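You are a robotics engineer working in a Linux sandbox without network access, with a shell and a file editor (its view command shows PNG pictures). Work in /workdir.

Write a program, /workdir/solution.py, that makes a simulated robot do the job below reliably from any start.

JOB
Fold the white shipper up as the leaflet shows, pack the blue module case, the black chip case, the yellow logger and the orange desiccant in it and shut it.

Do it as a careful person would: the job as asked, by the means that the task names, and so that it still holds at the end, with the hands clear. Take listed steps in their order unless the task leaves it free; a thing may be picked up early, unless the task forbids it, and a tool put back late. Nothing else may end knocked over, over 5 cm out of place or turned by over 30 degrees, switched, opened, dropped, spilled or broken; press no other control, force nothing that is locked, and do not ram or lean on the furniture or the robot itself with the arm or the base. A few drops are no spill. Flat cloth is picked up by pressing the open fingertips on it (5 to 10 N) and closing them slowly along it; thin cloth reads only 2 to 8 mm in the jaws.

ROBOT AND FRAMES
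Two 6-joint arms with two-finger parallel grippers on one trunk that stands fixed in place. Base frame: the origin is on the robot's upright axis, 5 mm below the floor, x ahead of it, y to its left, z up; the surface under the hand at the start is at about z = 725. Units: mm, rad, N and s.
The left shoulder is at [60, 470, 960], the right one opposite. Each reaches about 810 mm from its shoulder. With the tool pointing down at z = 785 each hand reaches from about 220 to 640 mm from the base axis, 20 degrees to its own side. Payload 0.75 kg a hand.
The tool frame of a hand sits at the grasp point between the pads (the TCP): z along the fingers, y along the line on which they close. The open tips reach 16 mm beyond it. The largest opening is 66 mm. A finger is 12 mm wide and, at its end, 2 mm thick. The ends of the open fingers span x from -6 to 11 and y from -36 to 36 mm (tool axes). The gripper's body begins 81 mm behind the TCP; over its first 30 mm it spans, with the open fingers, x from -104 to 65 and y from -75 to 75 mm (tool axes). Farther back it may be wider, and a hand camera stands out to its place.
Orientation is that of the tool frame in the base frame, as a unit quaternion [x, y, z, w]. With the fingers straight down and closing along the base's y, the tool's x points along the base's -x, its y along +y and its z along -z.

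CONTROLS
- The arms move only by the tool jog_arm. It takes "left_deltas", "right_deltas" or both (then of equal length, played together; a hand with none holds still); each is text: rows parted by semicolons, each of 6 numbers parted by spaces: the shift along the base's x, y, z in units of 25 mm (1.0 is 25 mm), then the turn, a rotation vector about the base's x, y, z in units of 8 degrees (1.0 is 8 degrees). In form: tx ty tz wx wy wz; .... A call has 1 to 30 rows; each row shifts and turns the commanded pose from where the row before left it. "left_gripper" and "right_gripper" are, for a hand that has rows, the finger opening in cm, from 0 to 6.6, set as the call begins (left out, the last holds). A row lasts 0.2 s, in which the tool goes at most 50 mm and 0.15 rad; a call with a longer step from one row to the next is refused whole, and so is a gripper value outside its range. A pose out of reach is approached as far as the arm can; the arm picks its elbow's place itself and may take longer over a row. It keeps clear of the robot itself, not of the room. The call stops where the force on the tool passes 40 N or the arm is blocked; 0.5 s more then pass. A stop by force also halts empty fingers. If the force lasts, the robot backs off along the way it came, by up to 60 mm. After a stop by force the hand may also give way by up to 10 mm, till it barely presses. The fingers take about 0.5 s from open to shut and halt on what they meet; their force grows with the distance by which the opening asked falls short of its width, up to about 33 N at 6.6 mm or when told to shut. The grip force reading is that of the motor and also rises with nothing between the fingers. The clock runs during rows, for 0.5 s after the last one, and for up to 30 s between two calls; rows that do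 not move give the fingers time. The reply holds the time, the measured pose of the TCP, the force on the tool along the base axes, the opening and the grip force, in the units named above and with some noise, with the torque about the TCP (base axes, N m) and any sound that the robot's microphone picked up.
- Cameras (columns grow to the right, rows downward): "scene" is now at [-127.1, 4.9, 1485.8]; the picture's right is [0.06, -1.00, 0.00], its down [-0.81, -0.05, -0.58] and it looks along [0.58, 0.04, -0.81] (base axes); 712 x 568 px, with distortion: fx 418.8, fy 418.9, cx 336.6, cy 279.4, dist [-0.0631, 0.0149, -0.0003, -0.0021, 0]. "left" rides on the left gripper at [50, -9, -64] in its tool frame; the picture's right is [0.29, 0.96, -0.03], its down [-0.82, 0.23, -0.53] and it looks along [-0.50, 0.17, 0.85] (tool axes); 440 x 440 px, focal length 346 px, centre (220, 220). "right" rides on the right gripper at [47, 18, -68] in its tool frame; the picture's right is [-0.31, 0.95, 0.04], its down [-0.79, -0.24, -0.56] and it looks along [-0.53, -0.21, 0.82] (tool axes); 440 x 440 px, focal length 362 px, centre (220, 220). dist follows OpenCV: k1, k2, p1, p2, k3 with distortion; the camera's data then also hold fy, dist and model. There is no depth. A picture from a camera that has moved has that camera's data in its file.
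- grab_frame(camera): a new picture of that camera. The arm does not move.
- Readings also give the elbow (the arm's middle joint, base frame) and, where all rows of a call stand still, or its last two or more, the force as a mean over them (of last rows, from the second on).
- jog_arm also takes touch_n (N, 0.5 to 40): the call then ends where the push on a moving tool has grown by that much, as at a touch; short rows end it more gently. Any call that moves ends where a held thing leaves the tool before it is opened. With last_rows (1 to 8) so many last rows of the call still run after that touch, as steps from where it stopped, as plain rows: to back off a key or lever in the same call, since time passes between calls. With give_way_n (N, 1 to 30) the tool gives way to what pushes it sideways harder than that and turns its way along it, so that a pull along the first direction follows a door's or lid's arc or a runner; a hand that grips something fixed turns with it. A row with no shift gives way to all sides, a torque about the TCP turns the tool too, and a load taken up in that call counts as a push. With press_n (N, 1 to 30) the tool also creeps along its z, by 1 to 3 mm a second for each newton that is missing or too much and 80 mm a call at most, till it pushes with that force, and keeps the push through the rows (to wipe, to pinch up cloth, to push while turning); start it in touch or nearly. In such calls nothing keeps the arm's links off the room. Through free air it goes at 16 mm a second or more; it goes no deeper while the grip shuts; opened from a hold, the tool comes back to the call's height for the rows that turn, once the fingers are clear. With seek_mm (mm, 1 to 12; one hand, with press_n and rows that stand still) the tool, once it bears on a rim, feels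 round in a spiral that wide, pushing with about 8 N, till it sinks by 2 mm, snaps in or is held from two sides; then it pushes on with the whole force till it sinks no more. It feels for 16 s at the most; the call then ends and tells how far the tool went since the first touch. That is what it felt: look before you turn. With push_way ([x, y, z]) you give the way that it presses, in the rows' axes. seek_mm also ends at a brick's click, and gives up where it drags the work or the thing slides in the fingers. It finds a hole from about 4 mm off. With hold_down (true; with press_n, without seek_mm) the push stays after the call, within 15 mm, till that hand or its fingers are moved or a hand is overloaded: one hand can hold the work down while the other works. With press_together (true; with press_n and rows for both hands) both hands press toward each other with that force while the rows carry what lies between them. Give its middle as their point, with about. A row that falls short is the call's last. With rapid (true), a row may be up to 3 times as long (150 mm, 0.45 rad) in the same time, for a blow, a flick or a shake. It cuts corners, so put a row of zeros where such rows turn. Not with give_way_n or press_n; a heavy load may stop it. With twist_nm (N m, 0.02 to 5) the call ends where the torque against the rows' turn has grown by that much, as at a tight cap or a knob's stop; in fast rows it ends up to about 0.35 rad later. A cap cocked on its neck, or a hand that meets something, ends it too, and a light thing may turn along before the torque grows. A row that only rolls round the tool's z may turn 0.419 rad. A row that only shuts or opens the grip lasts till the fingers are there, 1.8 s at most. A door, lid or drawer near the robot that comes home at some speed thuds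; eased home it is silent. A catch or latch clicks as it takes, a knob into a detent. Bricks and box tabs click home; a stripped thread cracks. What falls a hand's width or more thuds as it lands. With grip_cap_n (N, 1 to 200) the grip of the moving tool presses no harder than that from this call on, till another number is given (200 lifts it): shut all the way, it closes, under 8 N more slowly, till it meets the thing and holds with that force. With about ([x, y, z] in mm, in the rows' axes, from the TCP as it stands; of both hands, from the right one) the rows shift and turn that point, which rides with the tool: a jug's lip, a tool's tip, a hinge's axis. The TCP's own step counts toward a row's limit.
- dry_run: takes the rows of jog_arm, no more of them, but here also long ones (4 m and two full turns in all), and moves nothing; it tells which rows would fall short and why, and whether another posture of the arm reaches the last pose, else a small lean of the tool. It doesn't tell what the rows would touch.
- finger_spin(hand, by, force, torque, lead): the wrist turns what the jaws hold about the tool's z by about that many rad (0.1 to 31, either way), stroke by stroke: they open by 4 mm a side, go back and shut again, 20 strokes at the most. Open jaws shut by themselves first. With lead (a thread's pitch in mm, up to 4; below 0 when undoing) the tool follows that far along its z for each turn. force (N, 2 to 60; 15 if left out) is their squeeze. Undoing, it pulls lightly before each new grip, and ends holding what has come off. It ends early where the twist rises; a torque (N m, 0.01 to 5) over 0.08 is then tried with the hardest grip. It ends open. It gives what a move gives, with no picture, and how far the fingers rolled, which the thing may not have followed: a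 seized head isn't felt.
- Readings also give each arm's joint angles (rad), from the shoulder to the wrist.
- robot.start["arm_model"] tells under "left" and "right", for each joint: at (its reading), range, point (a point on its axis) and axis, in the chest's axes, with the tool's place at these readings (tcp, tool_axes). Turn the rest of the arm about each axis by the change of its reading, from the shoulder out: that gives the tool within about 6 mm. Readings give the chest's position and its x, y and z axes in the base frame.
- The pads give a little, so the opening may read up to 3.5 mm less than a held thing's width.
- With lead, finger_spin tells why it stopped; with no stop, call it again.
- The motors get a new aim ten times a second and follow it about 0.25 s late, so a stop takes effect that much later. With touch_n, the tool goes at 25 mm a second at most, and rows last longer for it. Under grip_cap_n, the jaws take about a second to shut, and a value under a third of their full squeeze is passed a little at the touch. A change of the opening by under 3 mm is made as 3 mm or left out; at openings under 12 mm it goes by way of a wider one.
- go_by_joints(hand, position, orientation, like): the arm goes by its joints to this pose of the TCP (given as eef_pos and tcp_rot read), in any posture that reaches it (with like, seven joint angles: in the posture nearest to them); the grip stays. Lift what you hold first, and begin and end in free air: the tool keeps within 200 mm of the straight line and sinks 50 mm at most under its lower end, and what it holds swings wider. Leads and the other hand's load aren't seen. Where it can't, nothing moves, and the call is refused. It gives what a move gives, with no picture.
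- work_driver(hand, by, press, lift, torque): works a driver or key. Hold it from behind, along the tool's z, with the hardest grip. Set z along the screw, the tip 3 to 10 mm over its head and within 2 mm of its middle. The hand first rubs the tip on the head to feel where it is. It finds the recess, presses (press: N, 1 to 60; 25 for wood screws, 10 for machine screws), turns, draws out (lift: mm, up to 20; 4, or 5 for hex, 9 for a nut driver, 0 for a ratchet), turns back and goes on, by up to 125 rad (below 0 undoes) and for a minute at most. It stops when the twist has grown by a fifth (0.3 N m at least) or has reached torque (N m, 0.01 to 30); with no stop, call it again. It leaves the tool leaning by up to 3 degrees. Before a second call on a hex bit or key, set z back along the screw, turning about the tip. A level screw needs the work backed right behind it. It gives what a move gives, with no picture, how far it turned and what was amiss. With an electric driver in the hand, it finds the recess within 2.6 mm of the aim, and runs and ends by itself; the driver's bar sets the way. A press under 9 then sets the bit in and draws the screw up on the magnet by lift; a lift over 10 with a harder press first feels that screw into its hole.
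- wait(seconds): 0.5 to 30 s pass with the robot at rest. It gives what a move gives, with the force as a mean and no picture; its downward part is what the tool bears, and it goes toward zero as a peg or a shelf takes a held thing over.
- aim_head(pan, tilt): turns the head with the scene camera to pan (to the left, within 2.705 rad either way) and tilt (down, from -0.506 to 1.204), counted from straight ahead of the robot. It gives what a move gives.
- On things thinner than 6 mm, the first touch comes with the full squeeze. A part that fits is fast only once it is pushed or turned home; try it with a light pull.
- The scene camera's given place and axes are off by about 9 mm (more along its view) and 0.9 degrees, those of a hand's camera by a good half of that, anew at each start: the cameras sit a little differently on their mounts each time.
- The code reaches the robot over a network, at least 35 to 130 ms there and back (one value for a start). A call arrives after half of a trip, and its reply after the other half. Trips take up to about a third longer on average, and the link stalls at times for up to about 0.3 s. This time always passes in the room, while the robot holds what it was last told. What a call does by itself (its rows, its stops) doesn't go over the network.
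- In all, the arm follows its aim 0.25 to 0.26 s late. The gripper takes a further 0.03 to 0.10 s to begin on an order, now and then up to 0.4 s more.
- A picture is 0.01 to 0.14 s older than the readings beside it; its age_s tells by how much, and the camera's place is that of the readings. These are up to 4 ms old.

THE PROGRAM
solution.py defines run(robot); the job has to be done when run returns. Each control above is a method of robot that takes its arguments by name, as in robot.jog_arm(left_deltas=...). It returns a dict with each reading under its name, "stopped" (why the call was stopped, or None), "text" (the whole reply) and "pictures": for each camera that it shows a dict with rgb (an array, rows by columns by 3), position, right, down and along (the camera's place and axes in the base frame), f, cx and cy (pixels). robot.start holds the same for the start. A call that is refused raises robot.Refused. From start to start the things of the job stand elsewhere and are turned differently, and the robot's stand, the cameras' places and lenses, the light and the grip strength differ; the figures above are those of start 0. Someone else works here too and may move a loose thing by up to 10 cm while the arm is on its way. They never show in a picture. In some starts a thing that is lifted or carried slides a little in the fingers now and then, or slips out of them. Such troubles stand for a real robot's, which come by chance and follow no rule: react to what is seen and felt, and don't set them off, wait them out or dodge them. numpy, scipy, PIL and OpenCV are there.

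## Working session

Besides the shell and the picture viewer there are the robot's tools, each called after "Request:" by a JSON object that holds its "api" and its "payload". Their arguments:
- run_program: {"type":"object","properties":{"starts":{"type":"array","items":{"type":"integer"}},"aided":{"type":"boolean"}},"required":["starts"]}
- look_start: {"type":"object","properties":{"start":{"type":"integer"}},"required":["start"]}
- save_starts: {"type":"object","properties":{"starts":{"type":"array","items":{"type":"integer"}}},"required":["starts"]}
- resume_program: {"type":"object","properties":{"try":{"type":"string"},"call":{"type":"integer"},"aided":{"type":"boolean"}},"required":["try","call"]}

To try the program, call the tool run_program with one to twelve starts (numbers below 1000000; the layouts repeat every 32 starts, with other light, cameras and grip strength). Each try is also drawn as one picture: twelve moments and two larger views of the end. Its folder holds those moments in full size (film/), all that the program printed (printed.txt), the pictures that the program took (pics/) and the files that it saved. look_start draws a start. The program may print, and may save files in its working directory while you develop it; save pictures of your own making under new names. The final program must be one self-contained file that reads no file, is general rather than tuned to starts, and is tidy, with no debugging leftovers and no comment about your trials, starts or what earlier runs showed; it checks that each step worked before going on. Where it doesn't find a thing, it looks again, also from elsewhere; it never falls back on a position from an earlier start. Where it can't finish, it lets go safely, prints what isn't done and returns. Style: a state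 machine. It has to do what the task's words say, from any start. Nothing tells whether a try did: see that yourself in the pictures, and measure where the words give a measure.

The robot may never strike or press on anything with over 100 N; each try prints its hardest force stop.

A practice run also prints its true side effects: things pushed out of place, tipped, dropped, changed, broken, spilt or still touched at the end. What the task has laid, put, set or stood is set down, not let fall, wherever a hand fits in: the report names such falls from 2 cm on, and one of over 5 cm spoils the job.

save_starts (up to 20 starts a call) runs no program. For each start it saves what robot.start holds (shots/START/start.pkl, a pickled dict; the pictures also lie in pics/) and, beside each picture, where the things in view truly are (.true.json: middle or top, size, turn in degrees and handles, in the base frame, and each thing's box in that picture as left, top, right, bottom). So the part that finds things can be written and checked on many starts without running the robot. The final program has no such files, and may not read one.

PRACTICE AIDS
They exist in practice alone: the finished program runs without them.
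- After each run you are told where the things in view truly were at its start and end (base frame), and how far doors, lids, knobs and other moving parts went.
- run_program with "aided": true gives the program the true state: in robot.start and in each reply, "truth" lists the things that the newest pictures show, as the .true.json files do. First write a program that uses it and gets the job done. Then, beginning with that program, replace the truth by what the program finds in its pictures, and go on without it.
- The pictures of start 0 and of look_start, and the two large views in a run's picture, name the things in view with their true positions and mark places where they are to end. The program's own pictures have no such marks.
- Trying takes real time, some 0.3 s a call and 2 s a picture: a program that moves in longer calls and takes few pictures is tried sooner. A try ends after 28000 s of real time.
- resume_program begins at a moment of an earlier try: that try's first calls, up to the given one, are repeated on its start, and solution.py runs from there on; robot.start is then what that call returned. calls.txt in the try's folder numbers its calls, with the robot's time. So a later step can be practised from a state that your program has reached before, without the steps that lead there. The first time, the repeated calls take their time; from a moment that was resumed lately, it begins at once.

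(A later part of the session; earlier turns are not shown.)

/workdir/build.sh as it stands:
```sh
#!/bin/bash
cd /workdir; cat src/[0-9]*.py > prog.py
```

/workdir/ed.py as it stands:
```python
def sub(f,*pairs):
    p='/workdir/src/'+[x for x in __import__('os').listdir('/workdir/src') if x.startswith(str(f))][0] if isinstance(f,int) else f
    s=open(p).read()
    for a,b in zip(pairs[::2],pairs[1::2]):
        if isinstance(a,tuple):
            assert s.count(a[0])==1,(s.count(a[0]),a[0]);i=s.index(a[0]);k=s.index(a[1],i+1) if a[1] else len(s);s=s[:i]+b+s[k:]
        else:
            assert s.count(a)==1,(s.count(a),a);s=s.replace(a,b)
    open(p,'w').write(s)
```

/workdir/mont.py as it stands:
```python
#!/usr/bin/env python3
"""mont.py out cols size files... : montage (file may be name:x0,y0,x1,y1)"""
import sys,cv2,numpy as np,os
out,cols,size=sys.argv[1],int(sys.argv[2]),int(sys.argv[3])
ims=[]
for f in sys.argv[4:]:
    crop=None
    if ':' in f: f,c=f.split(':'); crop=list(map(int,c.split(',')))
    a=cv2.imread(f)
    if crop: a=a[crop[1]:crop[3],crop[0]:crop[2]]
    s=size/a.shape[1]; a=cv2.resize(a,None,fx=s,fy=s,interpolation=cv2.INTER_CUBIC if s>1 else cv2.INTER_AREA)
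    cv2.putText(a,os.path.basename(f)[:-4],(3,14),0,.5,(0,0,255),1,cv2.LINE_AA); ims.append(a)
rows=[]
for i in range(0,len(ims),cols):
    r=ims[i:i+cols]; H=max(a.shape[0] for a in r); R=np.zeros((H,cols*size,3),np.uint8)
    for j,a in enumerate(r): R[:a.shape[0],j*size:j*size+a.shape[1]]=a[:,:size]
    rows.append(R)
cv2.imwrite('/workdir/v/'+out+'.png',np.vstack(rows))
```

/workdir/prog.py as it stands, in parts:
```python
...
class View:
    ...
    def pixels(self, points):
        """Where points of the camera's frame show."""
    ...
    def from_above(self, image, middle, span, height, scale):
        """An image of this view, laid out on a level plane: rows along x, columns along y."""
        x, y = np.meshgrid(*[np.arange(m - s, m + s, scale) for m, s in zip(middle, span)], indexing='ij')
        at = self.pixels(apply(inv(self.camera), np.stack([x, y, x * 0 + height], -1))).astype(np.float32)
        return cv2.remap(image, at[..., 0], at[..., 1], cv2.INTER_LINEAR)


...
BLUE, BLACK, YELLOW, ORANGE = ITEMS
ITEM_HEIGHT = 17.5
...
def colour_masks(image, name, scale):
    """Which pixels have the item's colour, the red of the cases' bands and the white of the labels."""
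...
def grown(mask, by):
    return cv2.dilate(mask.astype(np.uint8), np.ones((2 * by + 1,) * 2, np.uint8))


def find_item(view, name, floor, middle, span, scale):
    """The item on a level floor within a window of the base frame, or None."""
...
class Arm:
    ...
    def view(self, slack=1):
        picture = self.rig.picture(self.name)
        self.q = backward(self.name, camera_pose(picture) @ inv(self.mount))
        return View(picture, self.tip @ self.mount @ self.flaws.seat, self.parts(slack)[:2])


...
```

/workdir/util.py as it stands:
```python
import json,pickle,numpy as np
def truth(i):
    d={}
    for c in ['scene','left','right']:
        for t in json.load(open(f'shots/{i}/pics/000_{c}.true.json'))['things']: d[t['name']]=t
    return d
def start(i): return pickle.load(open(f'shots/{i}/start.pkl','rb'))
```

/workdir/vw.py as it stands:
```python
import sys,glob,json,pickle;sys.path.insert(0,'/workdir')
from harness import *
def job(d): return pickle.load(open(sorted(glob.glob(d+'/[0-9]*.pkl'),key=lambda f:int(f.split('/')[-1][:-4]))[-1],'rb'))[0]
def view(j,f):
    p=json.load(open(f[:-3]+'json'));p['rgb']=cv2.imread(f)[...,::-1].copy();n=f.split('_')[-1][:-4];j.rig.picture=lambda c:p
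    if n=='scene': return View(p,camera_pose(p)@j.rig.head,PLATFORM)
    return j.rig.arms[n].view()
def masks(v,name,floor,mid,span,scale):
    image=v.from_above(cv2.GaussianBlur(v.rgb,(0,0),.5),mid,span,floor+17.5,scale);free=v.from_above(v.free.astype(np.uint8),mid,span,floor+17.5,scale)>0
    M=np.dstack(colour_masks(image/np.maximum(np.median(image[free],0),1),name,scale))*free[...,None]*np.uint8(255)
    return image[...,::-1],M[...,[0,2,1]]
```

```bash
cd /workdir; export OMP_NUM_THREADS=1 OPENBLAS_NUM_THREADS=1; cat ei.py | head -40; cat > im.py <<'E'
#!/usr/bin/env python3
import sys,pickle,numpy as np,cv2
import prog
sys.modules['solution']=prog
from prog import *
out=[]
for f in sys.argv[1:]:
    v,name,floor,middle,span,scale,t=pickle.load(open(f,'rb'))
    top = floor + ITEM_HEIGHT
    image = v.from_above(cv2.GaussianBlur(v.rgb, (0, 0), 0.5), middle, span, top, scale)
    free = v.from_above(v.free.astype(np.uint8), middle, span, top, scale) > 0
    print(np.median(image[free],0))
    own, red, white = colour_masks(np.where(free[..., None], image / (np.median(image[free], 0) + 1), 1), name, scale)
    m=np.dstack([own,white,red]).astype(np.uint8)*255
    m[~free]//=3
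    out.append(np.vstack([image[...,::-1].astype(np.uint8),m]))
    print(f,find_item(v,name,floor,middle,span,scale),t and (t['centre'],t['size']))
cv2.imwrite('v/a.png',np.hstack(out))
E
chmod +x im.py; ./im.py runs/119_start79/item062.pkl runs/119_start79/item149.pkl
```

```text
#!/usr/bin/env python3
"""items: offline check on saved starts (scene), close-ups, and looks"""
import os;os.environ['OMP_NUM_THREADS']=os.environ['OPENBLAS_NUM_THREADS']='1'
from vw import *
import util
from multiprocessing import Pool
def shot(i):
    s=util.start(i);t=util.truth(i);p=s['pictures']['scene'];r=Rig(type('R',(),dict(start=s)));r.picture=lambda c:p;v=r.scene();z=t['white shipper']['centre'][2];o=[]
    for n in ITEMS:
        c=np.array(t[n]['centre']);it=find_item(v,n,z,(480,0),(290,700),2);vis=v.free[v.cells(v.pixels(apply(inv(v.camera),c+corners([-25,25],[-25,25],[0]))))].all()
        if (vis and it is None) or (it and norm(it.place[:2]-c[:2])>45): o.append(f'{i}:{n[:3]}'+('?' if it is None else '!'))
    return ' '.join(o)
def close(f):
    v,n,z,m,s,k,t=pickle.load(open(f,'rb'));it=find_item(v,n,z,m,s,k)
    if not t: return ''
    if it is None: return f'{f[5:-4]}:{n[:3]}?'
    e=[norm(it.place[:2]-t['centre'][:2]),abs((it.yaw-t['yaw']+90)%180-90)*(n!=ORANGE),*(it.size-t['size'][:2])]
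    return f'{f[5:-4]}:{n[:3]}{np.round(e)}' if e[0]>6 or e[1]>4 or max(np.abs(e[2:]))>6 else ''
def look(f):
    v,b,*_=pickle.load(open(f,'rb'))
    if b.folds['back wall']<18 or b.folds['lid']>40 or b.loose or v.free.mean()<.5: return ''
    m=[n[:3] for n in ITEMS if find_item(v,n,b.floor,(480,0),(290,700),2) is None]
    return f'{f[5:8]}_{f[14:-4]}:{",".join(m)}' if m else ''
with Pool(2) as p:
    for fn,a in ((shot,sorted(map(int,os.listdir('shots')))),(close,sorted(glob.glob('runs/*/item*.pkl'))),(look,sorted(f for f in glob.glob('runs/*/look*.pkl') if f[5:8]>='075'))):
        print(fn.__name__,len(a),*filter(None,p.map(fn,a)))
[119. 117. 112.]
runs/119_start79/item062.pkl None ([371.0, -297.0, 720.0], [57.0, 47.0, 19.0])
[107. 104. 100.]
runs/119_start79/item149.pkl None ([371.0, -297.0, 720.0], [57.0, 47.0, 19.0])
```

View /workdir/v/a.png

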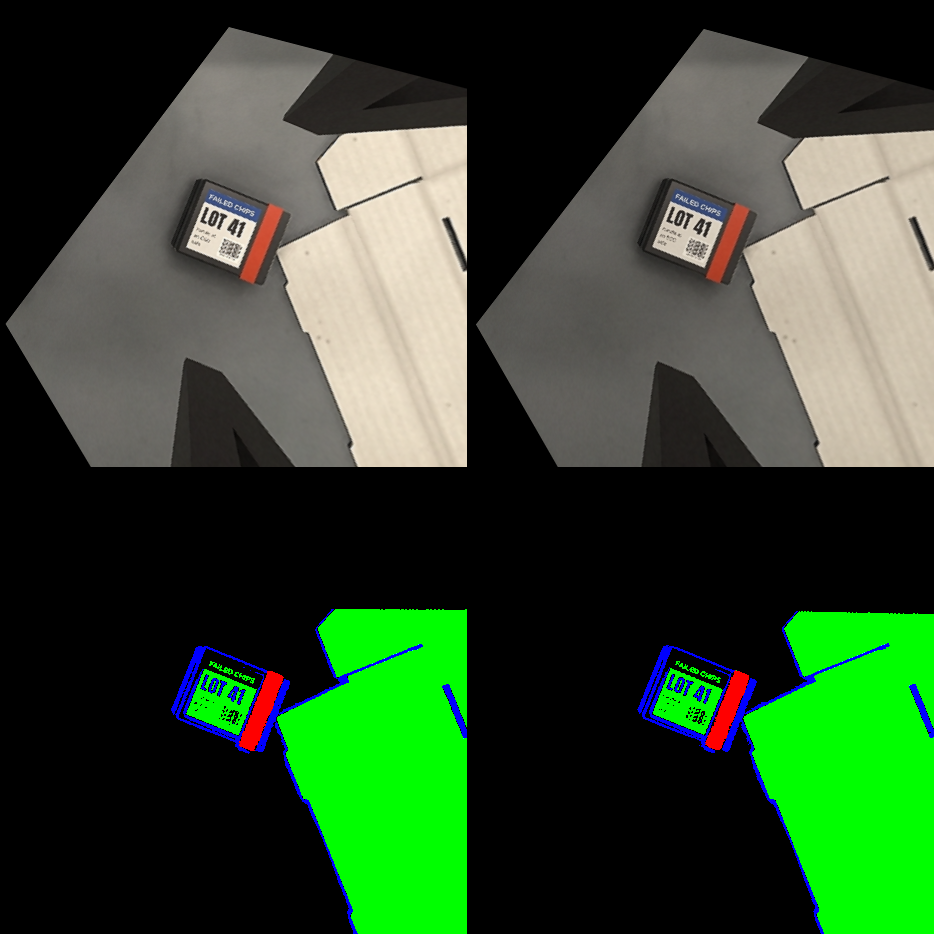

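```bash
cd /workdir; export OMP_NUM_THREADS=1 OPENBLAS_NUM_THREADS=1; time ./ei.py | cut -c1-1500; python3 - <<'E'
from ed import sub
sub(3,"""    mask = (own | red) & free
    _, labels, stats, _ = cv2.connectedComponentsWithStats(grown(mask | white & grown(mask, 4), 1))
    eye, best, least = view.camera[:3, 3], None, 0.4
    for label in np.flatnonzero(stats[1:, cv2.CC_STAT_AREA] * scale ** 2 > 800) + 1:
        blob = mask & (labels == label)
""","""    card = sum(patches(white, 3500 / scale ** 2), np.zeros_like(white))
    mask = (own | red) & free & ~grown(card & (name == BLACK), round(2.4 / scale))
    eye, best, least = view.camera[:3, 3], None, 0.4
    for patch in patches(grown(mask | white & ~card & grown(mask, 4), 1), 800 / scale ** 2):
        blob = mask & patch
""","""    return cv2.dilate(mask.astype(np.uint8), np.ones((2 * by + 1,) * 2, np.uint8))
""","""    return cv2.dilate(mask.astype(np.uint8), np.ones((2 * by + 1,) * 2, np.uint8)) > 0


def patches(mask, least):
    \"\"\"The connected parts of a mask that have more than `least` pixels.\"\"\"
    _, labels, stats, _ = cv2.connectedComponentsWithStats(mask.astype(np.uint8))
    return [labels == label for label in np.flatnonzero(stats[1:, cv2.CC_STAT_AREA] > least) + 1]
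""")
E
grep -n "grown(" src/*.py | cut -c1-140; ./build.sh; ./ei.py | cut -c1-1500
```

```text
shot 32 8:ora?
close 155 087_start1/item391:blu[  6.   0. -10.   1.] 088_start28/item062:yel[ 9.  1. -3.  1.] 088_start28/item076:ora[ 7.  0. -0. -0.] 091_start28/item062:yel[ 9.  1. -3.  1.] 091_start28/item076:ora[ 7.  0. -0. -0.] 091_start5/item061:bla[ 6.  0. -1.  5.] 092_start28/item062:yel[ 8.  1. -3.  1.] 092_start28/item076:ora[ 6.  0. -0. -0.] 095_start28/item062:yel[ 8.  1. -3.  1.] 095_start28/item076:ora[ 6.  0. -0. -1.] 095_start5/item061:bla[ 6.  0. -1.  5.] 104_start28/item062:yel[ 8.  1. -3.  1.] 104_start28/item076:ora[ 6.  0.  0. -1.] 104_start5/item518:blu[7. 1. 0. 2.] 104_start5/item545:bla[ 7.  0. -1.  4.] 105_start5/item518:blu[7. 1. 0. 2.] 105_start5/item545:bla[ 8.  0. -1.  4.] 106_start28/item062:yel[ 9.  1. -3.  1.] 106_start28/item077:ora[ 7.  0. -0. -0.] 106_start29/item063:bla[ 7.  1. -1.  4.] 110_start28/item521:blu[10.  0. -3.  2.] 110_start28/item534:ora[10.  0. -1. -1.] 110_start28/item547:bla[9. 1. 1. 3.] 110_start28/item549:bla[10.  1.  1.  4.] 110_start28/item562:yel[ 7.  0. -2.  1.] 111_start10/item309:ora[ 6.  0.  1. -0.] 111_start18/item063:blu[6. 0. 0. 2.] 111_start18/item076:bla[ 4.  0. -0.  7.] 111_start29/item063:bla[ 5.  0. -1.  6.] 116_start36/item496:bla[ 1.  0. -0.  7.] 116_start50/item066:blu[8. 1. 1. 3.] 116_start50/item079:bla[ 5.  0. -1.  7.] 116_start50/item530:yel[10.  1. -2.  0.] 117_start42/item442:ora[6. 0. 1. 0.] 117_start50/item062:blu[8. 1. 0. 2.] 117_start50/item075:bla[ 6.  0. -1.  6.] 117_start50/item539:blu[ 9.  1. -0.  3.] 117_
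look 2423 075_10/look436:blu 075_10/look438:blu,bla,yel 087_1/look368:blu 087_1/look370:blu 087_1/look379:blu 087_2/look466:blu 087_2/look468:blu 088_3/look437:ora 088_3/look501:blu 091_3/look510:ora 091_3/look558:blu,bla 091_3/look571:blu,bla 091_3/look573:blu,bla 091_3/look577:blu,bla 091_39/look515:blu 091_39/look517:blu,yel 091_39/look565:blu,bla 091_39/look578:blu,bla 091_39/look580:blu,bla 091_39/look584:blu,bla 104_5/look505:yel 104_5/look507:bla,yel 104_5/look556:bla 110_28/look499:ora 110_28/look501:blu,bla,ora 110_28/look510:ora 110_28/look560:bla 110_28/look575:ora 110_28/look579:ora 111_22/look412:ora 111_22/look414:bla,ora 111_22/look464:bla 111_22/look477:bla 111_22/look479:bla 111_22/look483:bla 116_36/look457:blu,bla 116_36/look459:blu,bla 116_36/look507:blu,bla 116_36/look520:blu,bla 116_36/look522:blu,bla 116_36/look528:blu 116_38/look509:blu,bla,yel 116_38/look511:bla,yel,ora 116_38/look520:bla,yel 116_38/look568:bla,ora 116_38/look581:bla,ora 116_38/look583:bla 116_42/look444:blu 116_42/look446:blu 116_42/look494:blu,bla 116_42/look507:blu,bla,ora 116_42/look509:blu,bla,ora 116_42/look515:blu,bla 116_42/look539:bla,ora 116_42/look541:blu,bla,yel 116_42/look550:bla 116_42/look555:bla 116_42/look578:ora 116_42/look580:blu,bla,yel,ora 116_42/look618:ora 116_42/look620:blu,bla,ora 117_33/look524:blu,ora 117_33/look526:blu,ora 117_33/look576:blu,bla 117_33/look589:blu,bla 117_33/look591:blu,bla 117_33/look597:blu,bla 117_42/look416:blu 117_42/look418:blu 117_42
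src/3_vision.py:280:def grown(mask, by):
src/3_vision.py:299:    mask = (own | red) & free & ~grown(card & (name == BLACK), round(2.4 / scale))
src/3_vision.py:301:    for patch in patches(grown(mask | white & ~card & grown(mask, 4), 1), 800 / scale ** 2):
shot 32 8:ora?
close 155 087_start1/item391:blu[  6.   0. -10.   1.] 088_start28/item062:yel[ 9.  1. -3.  1.] 088_start28/item076:ora[ 7.  0. -0. -0.] 091_start28/item062:yel[ 9.  1. -3.  1.] 091_start28/item076:ora[ 7.  0. -0. -0.] 091_start5/item061:bla[ 6.  0. -1.  5.] 092_start28/item062:yel[ 8.  1. -3.  1.] 092_start28/item076:ora[ 6.  0. -0. -0.] 095_start28/item062:yel[ 8.  1. -3.  1.] 095_start28/item076:ora[ 6.  0. -0. -1.] 095_start5/item061:bla[ 6.  0. -1.  5.] 104_start28/item062:yel[ 8.  1. -3.  1.] 104_start28/item076:ora[ 6.  0.  0. -1.] 104_start5/item518:blu[7. 1. 0. 2.] 104_start5/item545:bla[ 7.  0. -1.  4.] 105_start5/item518:blu[7. 1. 0. 2.] 105_start5/item545:bla[ 8.  0. -1.  4.] 106_start28/item062:yel[ 9.  1. -3.  1.] 106_start28/item077:ora[ 7.  0. -0. -0.] 106_start29/item063:bla[ 7.  1. -1.  4.] 110_start28/item521:blu[10.  0. -3.  2.] 110_start28/item534:ora[10.  0. -1. -1.] 110_start28/item547:bla[9. 1. 1. 3.] 110_start28/item549:bla[10.  1.  1.  4.] 110_start28/item562:yel[ 7.  0. -2.  1.] 111_start10/item309:ora[ 6.  0.  1. -0.] 111_start18/item063:blu[6. 0. 0. 2.] 111_start18/item076:bla[ 4.  0. -0.  7.] 111_start29/item063:bla[ 5.  0. -1.  6.] 116_start36/item496:bla[ 1.  0. -0.  7.] 116_start50/item066:blu[8. 1. 1. 3.] 116_start50/item079:bla[ 5.  0. -1.  7.] 116_start50/item530:yel[10.  1. -2.  0.] 117_start42/item442:ora[6. 0. 1. 0.] 117_start50/item062:blu[8. 1. 0. 2.] 117_start50/item075:bla[ 6.  0. -1.  6.] 117_start50/item539:blu[ 9.  1. -0.  3.] 117_
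look 2423 075_10/look436:blu 075_10/look438:blu,bla,yel 087_1/look368:blu 087_1/look370:blu 087_1/look379:blu 087_2/look466:blu 087_2/look468:blu 088_3/look437:ora 091_3/look510:ora 091_3/look558:bla 091_3/look571:bla 091_3/look573:bla 091_3/look577:blu,bla 091_39/look515:blu 091_39/look517:blu,yel 104_5/look505:yel 104_5/look507:bla,yel 110_28/look499:ora 110_28/look501:blu,bla,ora 110_28/look510:ora 111_22/look412:ora 111_22/look414:bla,ora 116_36/look457:blu,bla 116_36/look459:blu,bla 116_38/look509:blu,bla,yel 116_38/look511:bla,yel,ora 116_38/look520:bla,yel 116_42/look444:blu 116_42/look446:blu 116_42/look541:blu,bla,yel 116_42/look580:blu,bla,yel 116_42/look595:blu 116_42/look620:blu,bla,ora 117_33/look524:blu,ora 117_33/look526:blu,ora 117_42/look416:blu 117_42/look418:blu 117_49/look438:bla,yel 117_49/look514:yel 117_49/look516:yel 117_50/look528:yel 117_61/look532:bla
real	0m56.349s
user	0m44.938s
sys	0m6.508s
```

```bash
cd /workdir; export OMP_NUM_THREADS=1 OPENBLAS_NUM_THREADS=1; sed -i 's/e\[0\]>6 or e\[1\]>4 or max(np.abs(e\[2:\]))>6/e[0]>11 or e[1]>4 or max(np.abs(e[2:]))>8/; s/print(fn.__name__,len(a),\*filter(None,p.map(fn,a)))/r=list(filter(None,p.map(fn,a)));print(fn.__name__,len(a),len(r),*r[:8*(fn is not look)])/' ei.py; ./ei.py | cut -c1-600; ./mont.py a 3 440 runs/117_start42/p416.png runs/117_start49/p438.png runs/116_start38/p509.png runs/110_start28/p501.png runs/111_start22/p414.png runs/116_start36/p457.png; sed -n 1,60p harness.py | cut -c1-220
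```

```text
shot 32 1 8:ora?
close 155 3 087_start1/item391:blu[  6.   0. -10.   1.] 119_start91/item061:blu[11.  1. -1.  2.] 119_start91/item074:bla[12.  0.  2.  4.]
look 2423 42
"""dev harness: logs estimates against the truth, pickles the state before each step"""
import sys,prog,pickle,traceback,time,os
from prog import *
np.set_printoptions(precision=1,suppress=True,linewidth=170)
ORDER=['survey','clear','square','sides','ears','front_wall','lock','wings','back_wall','square','pack','shut']
ab=lambda n:''.join(w[0] for w in n.split())
class Spy:
    def __init__(s,robot,n):
        s.r=robot;s.start=robot.start;s.Refused=robot.Refused;s.n=n;s.tr={};s.now={};s.clock=0;s.log=[];s.job=None;s.out=open('out.txt','w');s.pics=0;s.peek=()
    def say(s,*a): print(*a,file=s.out,flush=True)
    def __getattr__(s,k):
        def f(**kw):
            try: r=getattr(s.r,k)(**kw)
            except s.Refused as e: s.say('  REFUSED',str(e)[:150]);raise
            s.n+=1;s.clock=r.get('clock',s.clock);s.last=r
            if k=='grab_frame':
                s.now={t['name'].replace('white shipper','').strip():t for t in r.get('truth') or []};s.tr.update(s.now);s.pics+=1
            else:
                x=[l for l in r['text'].split('\n') if not l.startswith(('left_','right_','chest','head','clock','stops so')) and 'joints allow' not in l]
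                if x: s.say('  !!',s.n,str(x)[:170])
                for a in s.job.rig.arms.values():
                    if a.name+'_deltas' in kw: s.log.append(dict(n=s.n,h=a.name,asked=backward(a.name,a.command@TIP),target=a.target,q=np.delete(r[a.name+'_joint angles'],2),drift=a.drift,push=a.push,F=r[a.name+'_ft_forc
            if k=='jog_arm' and s.peek and any(f.name in s.peek for f in traceback.extract_stack()[-6:]):
                h=s.peek[0];h={'F':s.job.front.name,'K':s.job.back.name}.get(h,h);g=s.grab_frame(camera=h);a=g['pictures'][h]['rgb']
                cv2.imwrite(f'p{s.n:03d}k.png',a[::-1,::-1,::-1] if h!='scene' else a[130:430,200:500,::-1]);s.say('  pk',s.n,*['%.0f'%s.now[tname(n,s.job.box.sense)]['now'] if tname(n,s.job.box.sense) in s.now else '-' 
            return r
        return f
def tname(n,sense):
    n=n.replace('far','right' if sense>0 else 'left').replace('near','left' if sense>0 else 'right').replace('wing','lid wing')
    return 'lid flap' if n=='flap' else n
def watch(spy):
    look,fi=Skills.look,prog.find_item
    def look2(j):
        loose=[n for n in NAMES if n in j.box.loose];before=pickle.loads(pickle.dumps(j.box));sc=j.rig.scene;V=[];j.rig.scene=lambda:V.append(sc()) or V[-1];share=0
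        try: return look(j)
        finally:
            del j.rig.scene;b=j.box;v=V[-1];share=np.divide(*v.support(inv(v.camera)@b.frame,b.folds));t=spy.now.get('');T={n:spy.now[tname(n,b.sense)]['now'] for n in NAMES if tname(n,b.sense) in spy.now}
            if t and not hasattr(j,'bias'): j.bias=b.frame[:2,3]-t['centre'][:2]
            u=v.pixels(apply(inv(v.camera)@b.frame,[0,50,30])).astype(int);cv2.imwrite(f'p{spy.n:03d}.png',v.rgb[max(0,u[1]-110):u[1]+100,max(0,u[0]-150):u[0]+150,::-1])
            pickle.dump((v,before,T,t,getattr(j,'bias',0)),open(f'look{spy.n:03d}.pkl','wb'))
            e=b.frame[:2,3]-t['centre'][:2]-j.bias if t else np.zeros(2);show=[n for n in NAMES if n in loose or abs(T.get(n,b.folds[n])-b.folds[n])>8]
            if loose or norm(e)>4 or share<.78: spy.say('  look',spy.n,*['%.2f'%share]*int(share<.85),*([e] if norm(e)>4 else []),*[f"{ab(n)}={b.folds[n]:.0f}"+(f"/{T[n]:.0f}" if n in T else '') for n in show])
    def fi2(v,name,floor,mid,span,scale):
        it=fi(v,name,floor,mid,span,scale);t=spy.now.get(name)
        if scale<1:
            cv2.imwrite(f'p{spy.n:03d}h.png',v.rgb[::-1,::-1,::-1]);pickle.dump((v,name,floor,mid,span,scale,t),open(f'item{spy.n:03d}.pkl','wb'))
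        if it is None or scale<1 and t and (norm(it.place[:2]-t['centre'][:2])>6 or np.abs(it.size-t['size'][:2]).max()>6): spy.say('  item',spy.n,name[:5],*([None] if it is None else [it.place[:2].round()]+(['err',it.pl
        return it
    Skills.look,prog.find_item=look2,fi2
def make(src=None,last=None,tries=1,then=None,peek=()):
    """src='run/state' to resume; last=state before which to stop"""
    def run(robot):
        j,n=pickle.load(open(f'/workdir/runs/{src}.pkl','rb')) if src else (None,0)
        spy=Spy(robot,n);watch(spy);spy.peek=peek
        if j is None: j=Job(spy)
        spy.job=j;j.rig.robot=spy;left=[tries]
        for a in j.rig.arms.values():
            q=a.q
            if a.name+'_joint angles' in robot.start: a.read(robot.start)
            if np.abs(q-a.q).max()>.02: spy.say('resync',a.name);a.target=a.q;a.sync()
```

```bash
cd /workdir; ls v | head -40; cat lf.py | head -20 | cut -c1-200
```

```text
a.png
b.png
m0.png
m1.png
m2.png
m3.png
z0.png
#!/usr/bin/env python3
"""lf.py run a b hand name: force applied by the finger (in, along, up), from the joints' deflection"""
import sys,glob;sys.path.insert(0,'/workdir')
from harness import *
d=glob.glob(f'/workdir/runs/{sys.argv[1]}*')[0];L=pickle.load(open(d+'/log.pkl','rb'))
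for e in L:
    if int(sys.argv[2])<=e['n']<=int(sys.argv[3]) and e['h']==sys.argv[4]:
        b=Shipper(e['B']);c=Crease(b,sys.argv[5],0,0,0);f=e['flaws'];q=e['q'];R=np.array([-b.way(*c.out),b.way(*np.abs(c.axis)),[0,0,1]])
        p,a,tip=chain(e['h'],q+f.joints);load=weight_torques(*chain(e['h'],q));T=f.root@tip
        s=max((1,-1),key=lambda s:c.place(T@shift(9,s*e['w']/2,0)));x=apply(tip,[9,s*e['w']/2,0])
        J=np.cross(a,x-p)/1000;dq=e['asked']-q+SAG*load;sg=PLAY+PLAY_PER_LOAD*np.abs(load)
        A=J/(STIFFNESS*sg)[:,None]@R.T;F=np.linalg.lstsq(A,dq/sg-e['drift']*.7,rcond=None)[0];u,z=c.place(T@shift(9,s*e['w']/2,0));th=deg(np.arctan2(z,u))
        print(e['n'],'th%.0f'%th,'plan',R@e['push'],'F',F,'N%.1f T%.1f'%(F[0]*cos(th)-F[2]*sin(th),F[0]*sin(th)+F[2]*cos(th)),*(['sd',np.sqrt(np.diag(inv(A.T@A)))] if e['n']==int(sys.argv[3]) else [])
```

```bash
cd /workdir; ls runs/118_start66/pics | head -30 | tr '\n' ' '; python3 - <<'E'
import cv2,glob,numpy as np
out=[]
for i in (0,3,7,12):
    f=glob.glob(f'shots/{i}/pics/*scene*.png')[0]
    a=cv2.imread(f);out.append(a)
a=out[0]
cv2.imwrite('v/a.png',np.vstack([np.hstack([cv2.resize(o[60:260,200:500],None,fx=2.2,fy=2.2,interpolation=cv2.INTER_CUBIC) for o in out[k:k+2]]) for k in (0,2)]))
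E
```

```text
000_left.json 000_left.png 000_right.json 000_right.png 000_scene.json 000_scene.png 006_scene.json 006_scene.png 009_left.json 009_left.png 011_left.json 011_left.png 014_left.json 014_left.png 016_left.json 016_left.png 019_left.json 019_left.png 021_left.json 021_left.png 024_left.json 024_left.png 026_left.json 026_left.png 029_left.json 029_left.png 031_left.json 031_left.png 034_left.json 034_left.png 
```

View /workdir/v/a.png

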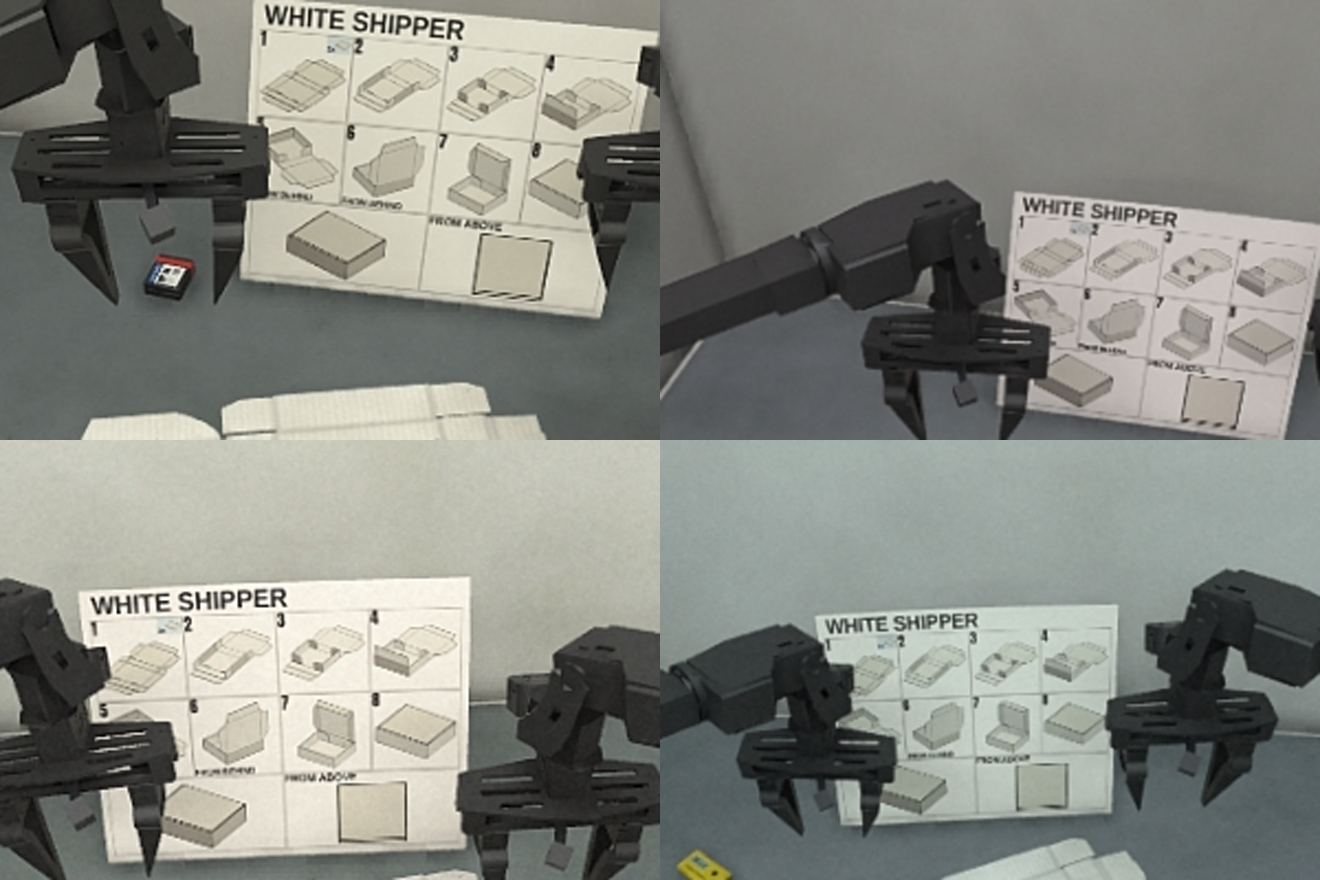

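```bash
cd /workdir; cp -r src src_120; cat src/2_model.py
```

```text
# ---------------------------------------------------------------- the shipper
# Its frame lies on the table under the middle of the bottom, with y toward the lid and x away
# from the robot. Where the lid lies to the right the frame is a mirror image and the hands swap.

TABLE, CARD = 722.0, 3.0
Panel = namedtuple('Panel', 'parent hinge out outline')


def make_panels():
    """Each panel's parent, a point of its crease, the azimuth in which it lies and its outline."""
    def whole(half):
        return np.array(half + [(-x, y) for x, y in half[::-1]], float)

    panels = {
        'bottom': Panel(None, (0, 0), 0, whole([(101.5, -86.6), (101.5, 86.5)])),
        'front wall': Panel('bottom', (0, -86.6), -90, whole([(103, -135.6), (103, -86.6)])),
        'wall top': Panel('front wall', (0, -135.6), -90, whole([(99, -142.5), (99, -135.6)])),
        'inner wall': Panel('wall top', (0, -142.5), -90, whole([(96, -190.2), (99, -142.5)])),
        'back wall': Panel('bottom', (0, 86.5), 90, whole([(101, 86.5), (101, 135.7)])),
        'lid': Panel('back wall', (0, 135.7), 90, whole([(97, 135.7), (97, 298.5)])),
        'flap': Panel('lid', (0, 298.5), 90, whole([(92.2, 298.5), (80.7, 338.9)]))}
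    for end, s in (('far', 1), ('near', -1)):
        side = end + ' side'
        for name, parent, hinge, out, outline in (
                ('side', 'bottom', (101.5, 0), 90 - 90 * s,
                 [(101.5, -83.2), (150.4, -83.2), (150.4, 83.2), (101.5, 83.2)]),
                ('front ear', side, (0, -83.2), -90,
                 [(104.7, -83.2), (104.7, -143.7), (138.7, -143.7), (148.5, -124), (148.5, -83.2)]),
                ('back ear', side, (0, 83.2), 90,
                 [(148.5, 83.2), (148.5, 119), (138.5, 138.7), (104.7, 138.7), (104.7, 83.2)]),
                ('wing', 'lid', (97, 0), 90 - 90 * s,
                 [(97, 138), (108.1, 143.9), (120.3, 155.2), (130.3, 170.5), (138, 186.4),
                  (138.2, 275.4), (97, 291.8)]),
                ('tab', 'inner wall', (0, -190.2), -90,
                 [(40, -193.2), (72, -193.2), (73, -190.2), (39, -190.2)])):
            panels[f'{end} {name}'] = Panel(parent, (s * hinge[0], hinge[1]), out,
                                            (np.array(outline) * [s, 1])[::s])
    return panels


PANELS = make_panels()
NAMES = list(PANELS)


def hanging_on(creases):
    """The panels that move with any of these creases."""
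    moving = []
    for name, p in PANELS.items():
        if name in creases or p.parent in moving:
            moving.append(name)
    return moving


def panel_poses(folds):
    """Where each panel is, for the given angles of the creases."""
    poses = {None: np.eye(4)}
    for name, p in PANELS.items():
        poses[name] = poses[p.parent]
        if folds.get(name):
            axes = rz(rad(p.out)) @ ry(-rad(folds[name])) @ rz(-rad(p.out))
            hinge = np.r_[p.hinge, CARD / 2]
            poses[name] = poses[name] @ pose(axes, hinge - axes @ hinge)
    return poses


def within(outline, points):
    """Which points lie in a convex, anticlockwise outline."""
    along = np.roll(outline, -1, 0) - outline
    outward = np.c_[along[:, 1], -along[:, 0]]
    return (points[..., :2] @ outward.T <= (outline * outward).sum(1)).all(-1)


def make_rim(spacing=5):
    """Points along the panels' borders: panel number, place, outward normal, whether it is a cut."""
    rows = []
    for k, p in enumerate(PANELS.values()):
        for a, b in zip(p.outline, np.roll(p.outline, -1, 0)):
            n, t = int(norm(b - a) / spacing), unit(b - a)
            rows += [(k, np.r_[a + (b - a) * i / n, CARD / 2], (t[1], -t[0], 0)) for i in range(1, n)]
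    panel, place, normal = map(np.array, zip(*rows))
    cut = ~np.any([within(p.outline, place + normal) for p in PANELS.values()], 0)
    return panel, place, normal, cut


RIM = make_rim()


def folded(folds, panel, points, weight=1):
    """Points (or, with weight 0, directions) of the flat blank as they lie in the folded one."""
    poses = panel_poses(folds)
    stack = np.array([poses[name] for name in NAMES])[panel]
    return np.einsum('nij,nj->ni', stack[:, :3, :3], points) + weight * stack[:, :3, 3]


def first_card(folds, eye, points):
    """How far beyond each point a ray from the eye first meets card."""
    poses, nearest = panel_poses(folds), np.full(points.shape[:-1], np.inf)
    for name, p in PANELS.items():
        start = apply(inv(poses[name]), eye)
        rays = (points - eye) @ poses[name][:3, :3]
        t = (CARD / 2 - start[2]) / (rays[..., 2] + 1e-9)
        hit = (t > 0) & within(p.outline, start + t[..., None] * rays)
        nearest = np.where(hit, np.minimum(nearest, t), nearest)
    return (nearest - 1) * norm(points - eye, axis=-1)


Edges = namedtuple('Edges', 'place across step breadth panel flat', defaults=(None, None))


def shipper_edges(folds, eye, focal, only):
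    """The borders that show from an eye: steps from card to table, or dark cuts before card."""
    chosen = np.isin(RIM[0], [NAMES.index(name) for name in only])
    panel, flat, normal, cut = (column[chosen] for column in RIM)
    place, normal = folded(folds, panel, flat), folded(folds, panel, normal, 0)
    up = folded(folds, panel, flat * 0 + [0, 0, 1], 0)
    sight = unit(eye - place)
    pixel = norm(eye - place, axis=1) / focal
    facing, tilt = (normal * sight).sum(1), (up * sight).sum(1)
    across = unit(normal * np.abs(tilt)[:, None] - up * (facing * np.sign(tilt))[:, None])
    wide = 2 + 2 * pixel[:, None]
    here, inner, near, outer = first_card(folds, eye, np.array(
        [place, place - wide * across, place + 2 * across, place + (1 + wide) * across]))
    lit = (up[:, 2] * np.sign(tilt) > 0.4) | (tilt > 0.3)
    dark = cut & (facing > 0.3) & (place[:, 2] > 6) & (np.isfinite(inner + near + outer) | ~lit)
    step = np.isfinite(inner) & np.isinf(near) & np.isinf(outer) & lit & ~dark
    keep = (here > -3) & (step | dark)
    flat[:, 2] += step * np.sign(tilt) * CARD / 2
    breadth = np.where(step, 1, 1.3 + facing * CARD / 2 / pixel)
    return Edges(*(column[keep] for column in (folded(folds, panel, flat), across, step, breadth, panel, flat)))


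def finger_edges(eye):
    """The outline of the open fingertips as the hand's own camera sees it."""
    borders = np.array([[(14, 45.3, -25), (9.05, 34, 0)], [(9.05, 33, 0), (-1, 33, 0)],
                        [(-1, 33, 0), (-7.7, 34.7, -20)]])
    place, across = [], []
    for s in (1, -1):
        for a, b in borders * [1, s, 1]:
            place.append(np.linspace(a, b, 8)[1:-1])
            across.append(s * unit(np.cross(b - a, place[-1] - eye)))
    return Edges(np.vstack(place), np.vstack(across), np.ones(36, bool), np.ones(36))


class Shipper:
    """Where the shipper lies, how far each crease is folded and which ones have to be measured anew."""

    def __init__(self, frame):
        self.frame, self.folds, self.loose, self.locked = frame, dict.fromkeys(NAMES, 0), {}, []
        self.sense, self.floor = np.sign(np.linalg.det(frame)), frame[2, 3]

    def expect(self, folds, margin=15):
        """Notes that creases may now stand anywhere between where they were and the angles given."""
        for name, angle in folds.items():
            ends = [self.folds[name] - 15, self.folds[name] + 15, angle - margin, angle + margin, *self.loose.get(name, ())]
            self.folds[name], self.loose[name] = angle, (max(min(ends), -60 if 'ear' in name else -2), max(ends))

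    def at(self, place, lean, toward, heading, aside=0):
        """A hand's pose in the base frame, set off along its jaws from the place given."""
        return self.put(tool(place, lean, toward, heading) @ shift(y=aside))

    def put(self, local):
        return self.frame @ local @ np.diag([1, self.sense, 1, 1])

    def way(self, *vector):
        return self.frame[:3, :3] @ vector

    def square_at(self, x, y):
        return pose(np.diag([1, self.sense, 1]), [x, y * self.sense, self.floor])

    def cloud(self):
        return apply(self.frame, folded(self.folds, *RIM[:2]))


class Crease:
    """Poses of a hand whose jaws lie across a crease on the table; u runs outward from the crease."""

    def __init__(self, box, name, along, lean, heading):
        panel = PANELS[name]
        self.box, self.name, self.lean, self.out = box, name, lean, rz(rad(panel.out))[:, 0]
        self.axis = np.cross(self.out, [0, 0, 1])
        self.point = np.r_[panel.hinge, 0] + along * np.abs(self.axis)
        self.axes = tool(0, lean, heading, heading)[:3, :3]
        self.length = ((panel.outline - panel.hinge) @ self.out[:2]).max()
        self.stages = (37 if panel.out % 180 else 25, 50)
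        self.jaws = 43 if name == 'inner wall' else OPEN

    def at(self, u, z, roll=0, outward=0):
        rolled = turn(rad(roll) * self.axis)
        place = self.point + u * self.out + [0, 0, z] + outward * rolled @ self.out
        return self.box.put(pose(rolled @ self.axes, place))

    def slope(self):
        """How steeply the edge stands at least. From the head, 30 degrees can look like 55."""
        angle = self.box.folds[self.name]
        return angle if angle > 70 else min(angle, 30)

    def at_edge(self, start, angle, gap=0):
        """The open hand with the lowest corner of its outer fingertip leading, at the edge of a panel.

        The fingertip stands on the table while the panel is at `start`, and rises with it to `angle`.
        In the first stage the hand rolls with it, so that the inner fingertip keeps the card behind the crease down."""
        height = self.length * (sin(angle) - sin(start))
        slew = -np.clip(self.lean, -11, 11) * np.sign(self.axes[:, 0] @ self.axis)
        roll = (min(height, self.length * sin(self.stages[0])) - 6) / self.jaws
        axes = turn(roll * self.axis) @ rz(rad(slew)) @ self.axes
        corner = [4 + 5 * np.sign(self.lean), self.jaws / 2 * np.sign(axes[:, 1] @ self.out), 0]
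        place = self.point + (self.length * cos(angle) + CARD / 2 * sin(angle) + gap) * self.out + [0, 0, height]
        return self.box.put(pose(axes, place - axes @ corner))

    def push(self, force, angle=0):
        """A push on the edge, along the panel but for what it takes to bend the crease.

        Where the inner fingertip stands on the crease it also bears down, so that the next crease stays flat."""
        across = min(9 * angle, 80 + 3 * angle) / self.length
        inward, upward = force * cos(angle) + across * sin(angle), across * cos(angle) - force * sin(angle)
        bearing = angle and self.jaws < self.length
        return self.box.way(*-inward * self.out[:2], np.interp(angle, self.stages, (-9, -5)) if bearing else upward)

    def place(self, tip):
        local = apply(inv(self.box.frame), tip[:3, 3]) - self.point
        return local @ self.out, local[2]


def on_lid(y, wall, lid, flap=None):
    """A point on the middle line of the outer face of the lid or, with a third angle, of its flap."""
    poses = panel_poses({'back wall': wall, 'lid': lid, 'flap': flap})
    return apply(poses['lid' if flap is None else 'flap'], [0, y, 0])


def on_inner_wall(wall, roll):
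    """The place (u, z) from the front crease of a point on the outer face of the inner wall."""
    poses = panel_poses({'front wall': wall, 'wall top': 0.3 * roll, 'inner wall': 0.7 * roll})
    _, y, z = apply(poses['inner wall'], [0, -171, 0])
    return -86.6 - y, z
```

```bash
cd /workdir; sed -n 1,229p src/6_skills.py
```

```text
# ---------------------------------------------------------------- skills

ENDS = {'far': 1, 'near': -1}
DWELL = 10


def down(force):
    return np.array([0, 0, -float(force)])


class Skills:
    """What the hands can do with the shipper and the items. `front` and `back` are the hands at its two ends."""

    def __init__(self, robot):
        self.rig = Rig(robot)
        self.box = self.front = self.back = self.scene = None
        self.items, self.packed = {}, {}

    def azimuth(self, arm):
        return 90 if arm is self.back else -90

    def look(self):
        """Measures where the shipper lies and how far the creases that were worked on are folded."""
        self.scene = self.rig.scene()
        box, view, results = self.box, self.scene, []
        raised = {name: (angle - 14, angle + 15) for name, angle in box.folds.items()
                  if angle and name not in box.locked} | box.loose
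        steady = [name for name in NAMES if name not in hanging_on(box.loose)]
        for span, only, loose in ((None, steady, box.loose), (None, (), box.loose), (None, NAMES, box.loose),
                                  ((140, 140), NAMES, box.loose), ((28, 28), steady, raised)):
            frame = search_shipper(view, box.frame, box.folds, span, only=only) if only else box.frame
            share, frame, folds = measure_shipper(view, frame, box.folds, loose)
            results.append((share, frame, folds))
            if share < 0.85:
                results.append(measure_shipper(view, search_shipper(view, frame, folds), box.folds, loose))
            if max(share, results[-1][0]) > 0.8:
                break
        share, frame, folds = max(results, key=lambda result: result[0])
        if share < 0.6:
            raise Setback('the shipper does not look as it should')
        moved = norm(frame[:3, 3] - box.frame[:3, 3])
        box.frame, box.folds = frame, folds
        box.loose = {name: limits for name, limits in box.loose.items()
                     if share < 0.78 or view.hides(frame, folds, name)}
        self.rig.obstacles = box.cloud()
        return moved

    def hover(self, *aims):
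        """Takes hands to poses over the shipper, and makes sure that this still lies there."""
        for arm, tip, grip in aims:
            arm.travel(tip, grip=grip, cap=FULL_GRIP)
        if self.look() > 20:
            raise Setback('the shipper has moved')

    def pin_pose(self, arm, y, lean, z=0):
        return self.box.at([0, y, CARD + 9 * sin(lean) + z], lean, self.azimuth(arm), self.azimuth(arm))

    def hold(self, arm, y, lean=40, force=21):
        """Pins the shipper to the table with the shut fingers."""
        self.hover((arm, self.pin_pose(arm, y, lean, 85), 0))
        arm.land(self.pin_pose(arm, y, lean))
        arm.stay(3, push=down(force / 2))
        arm.anchor()
        arm.stay(2, push=down(force))
        self.look()

    def hold_ridge(self):
        """Presses the top of the front wall down from outside, which also pins the shipper."""
        self.hover((self.front, self.box.at([0, -72, 95], 64, -90, 180), 0))
        self.front.land(self.box.at([0, -72, 53], 64, -90, 180))
        self.front.press(down(22))
        self.look()

    def opposite_holds(self, names, alongs, goal=None, least=-0.3):
        """For each hand, its way of taking one of two opposite edges, here and on the way to a goal."""
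        box, across = self.box, names[0].split()[0] in ENDS
        carries = [np.eye(4)] if goal is None else [between(box.frame, goal, t) @ inv(box.frame) for t in (0, 0.5, 1)]
        walls = np.vstack([[0, 0, 0], *(point for point in box.cloud() if point[2] > box.floor + 35 and across)])

        def ways(arm, name, along):
            start = box.folds[name]
            for lean in (45, 48, 38, 30) if across else (0, 12, -12, 24, -24, 36, -36):
                crease = Crease(box, name, along, lean, self.azimuth(arm) if across else 180)
                tips = [shift(z=z) @ crease.at_edge(start, start, 7) for z in (0, 60)]
                tips += [crease.at_edge(start, max(start, angle)) for angle in crease.stages if goal is None]
                ease = min(arm.ease(*[carry @ tip for carry in carries for tip in tips]),
                           hand_gap(tips[0], OPEN, walls) / 15)
                yield ease, (ease, crease)

        def options():
            for along, pair in itertools.product(alongs, (names, names[::-1])[:1 + across]):
                arms = self.front, self.back
                eases, creases = zip(*[easiest(ways(arm, name, along), -np.inf) for arm, name in zip(arms, pair)])
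                yield min(eases), dict(zip(arms, creases))
        return easiest(options(), least)

    @contextmanager
    def squeezing(self, holds, force):
        """Sets a fingertip of each hand on the table beside opposite edges, and pushes them together for a while."""
        def beside(crease, gap, z=0):
            angle = self.box.folds[crease.name]
            angle = 90 if angle > (90 if gap else 70) else angle
            return shift(z=z) @ crease.at_edge(angle, angle, gap)

        self.hover(*[(arm, beside(crease, 7, 60), crease.jaws) for arm, crease in holds.items()])
        for arm, crease in holds.items():
            arm.land(beside(crease, 7))
            arm.stay(3, push=down(6))
        try:
            self.rig.play(*[Move(arm, line(arm.aim, beside(crease, 0, (arm.tip - arm.aim)[2, 3]), 0.8),
                                 push=crease.push(force) + down(4)) for arm, crease in holds.items()])
            yield
        except Setback:
            for arm in holds:
                arm.slacken()
            raise
        finally:
            self.release(holds)

    def release(self, holds):
        """Takes the fingertips out beyond where the edges can spring back to, and then away."""
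        self.rig.play(*[Move(arm, [arm.aim] * 5, push=down(0)) for arm in holds])
        moves = []
        for arm, crease in holds.items():
            outward = max(8, crease.length - OPEN / 2 + 6 - crease.place(arm.aim)[0])
            free = shift(*self.box.way(*outward * crease.out[:2], 6)) @ arm.aim
            moves.append(Move(arm, arm.through(free, step=5) + [free] * 2 + line(free, arm.raised(free, 50), 12)))
        self.rig.play(*moves)
        self.rig.obstacles = self.box.cloud()
        self.rig.rest()

    def slide(self, holds, goal):
        """Takes the flat blank between the hands by its ends and slides it to a place."""
        with self.squeezing(holds, 6):
            frame, self.box.frame = self.box.frame, goal
            carries = [shift(z=4) @ step @ inv(frame) for step in [frame] * 3 + line(frame, goal, 8, 0.025)]
            self.rig.play(*[Move(arm, [arm.aim], push=arm.push - down(4)) for arm in holds])
            self.rig.play(*[Move(arm, [carry @ arm.aim for carry in carries], push=crease.push(6))
                            for arm, crease in holds.items()])

    def lift(self, holds, names, force):
        """Raises the panels named by their edges, which the fingertips take along by friction."""
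        with self.squeezing(holds, force):
            starts = {arm: self.box.folds[crease.name] for arm, crease in holds.items() if crease.name in names}
            felt = {arm: arm.aim @ inv(holds[arm].at_edge(start, start)) for arm, start in starts.items()}
            self.box.expect({name: max(self.box.folds[name], 22) for name in names}, margin=38)
            for shares in np.split(np.linspace(0, 1, 29)[1:], [4, 16]):
                moves = []
                for arm, start in starts.items():
                    crease = holds[arm]
                    angles = start + shares * max(crease.stages[1] - start, 0)
                    push = crease.push(np.interp(angles[-1], crease.stages, (force, 9)), angles[-1])
                    moves.append(Move(arm, [felt[arm] @ crease.at_edge(start, a) for a in angles], push=push))
                self.rig.play(*moves, *[Move(arm, [arm.aim], push=moves[0].push * [-1, -1, 0] + down(4))
                                        for arm in holds if arm not in starts])
            self.rig.wait(DWELL)

    def bend(self, arm, crease, most, attempt):
        """Pushes a panel over to an angle with the outer fingertip, and lets the crease take a set.

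        The hand gives way to the panel, so the fingertip keeps low at first, lest it slip over the edge."""
        radius, start = 0.78 * crease.length, crease.slope()

        def at(u, z):
            return crease.at(u, max(z, 3.5) + 7 * sin(crease.lean), 0, -OPEN / 2)

        def arc(angle):
            reach = np.interp(angle, (30, 90), (crease.length - 9 - 3 * attempt, radius))
            sink = np.interp(angle, (60, 90), (8.5, 1.5))
            return at(reach * cos(angle) + 1.5 * sin(angle), 1.5 + radius * sin(angle) - sink * cos(angle))

        u, z = crease.length * cos(start), radius * sin(start) - 6
        arm.travel(at(u + 11, 76), grip=OPEN)
        arm.land(at(u + 11, z))
        self.box.expect({crease.name: max(start, 0.6 * most)})
        self.box.expect(dict.fromkeys(hanging_on([crease.name])[1:], -15), margin=40)
        arm.play(line(arm.aim, at(u + 3 - 6 * cos(start), z), 4) + [arc(angle) for angle in ramp(start, most, 5)])
        beyond = np.zeros(3)
        for _ in range(7):
            u, z = crease.place(arm.tip)
            if deg(np.arctan2(z - 1.5 - 7 * sin(crease.lean), u + OPEN / 2)) > most - 4.4 or norm(beyond) > 40:
                break
            beyond += 0.9 * (arc(most) - arm.tip)[:3, 3]
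            arm.go(shift(*beyond) @ arc(most), step=4)
        self.rig.wait(DWELL)
        arm.play(arm.through(arc(most), step=8) + [arc(a) for a in ramp(most, self.box.folds[crease.name] - 16, 7)])
        arm.rise(45)

    def swing_ear(self, arm, name, most, lean):
        """Pushes an ear round its upright crease, low down, with the outer fingertip."""
        signs, azimuth = [ENDS[name.split()[0]], np.sign(self.azimuth(arm)), 1], self.azimuth(arm)

        def arc(angle, gap=3):
            place = [74.5 - 42 * sin(angle) + gap * cos(angle), 83.2 + 42 * cos(angle) + (gap + 3) * sin(angle), 17]
            return self.box.at(np.multiply(place, signs), lean, azimuth, azimuth)

        side = PANELS[name].parent
        start = min(self.box.folds[name], 60) if self.box.folds[name] > 30 else -45
        before = arc(start, 17 + 49 * max(0, cos(self.box.folds[side])))
        arm.travel(shift(z=62) @ before, grip=54)
        arm.land(before)
        self.box.expect({side: self.box.folds[side], name: 0.59 * most})
        arm.play(line(arm.aim, arc(start), 6) + [arc(angle) for angle in ramp(start, most, 7.5)])
        self.rig.wait(DWELL)
        arm.play([arc(angle, 6) for angle in ramp(most, 68, 12)])
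        arm.rise(62)

    def drag(self, arm, crease, goal):
        """Takes a raised side by its faces and slides the shipper to a place."""
        box, length = self.box, crease.length
        start = min(crease.slope(), 80)
        reach, depth = length * cos(start), min(length * sin(start) - 3, 20)
        path = [(length * cos(a) - depth / np.tan(rad(a)) / 2, 1 + length * sin(a) - depth)
                for a in [start] + ramp(start, max(78, box.folds[crease.name]), 6)]
        first = (reach / 2, path[0][1])
        self.hover((arm, crease.at(reach / 2, 80), max(reach + 16, 34)))
        arm.land(crease.at(*first))
        box.expect({crease.name: max(42, box.folds[crease.name])})
        arm.play([crease.at(*place) for place in [first] * 2 + path], grip=0, cap=25)
        held = inv(box.frame) @ arm.aim
        frames, box.frame = [box.frame] + line(box.frame, goal, 8, 0.03), goal
        slack = np.clip(turn_between(frames[0], goal)[2] * 2, -0.04, 0.04)
        path = [frame @ held for frame in frames]
        arm.play(path + [pose(rz(slack) @ path[-1][:3, :3], path[-1][:3, 3])])
        arm.stay(2, grip=OPEN)
        arm.rise(55, cap=FULL_GRIP)
        self.rig.obstacles = box.cloud()
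```

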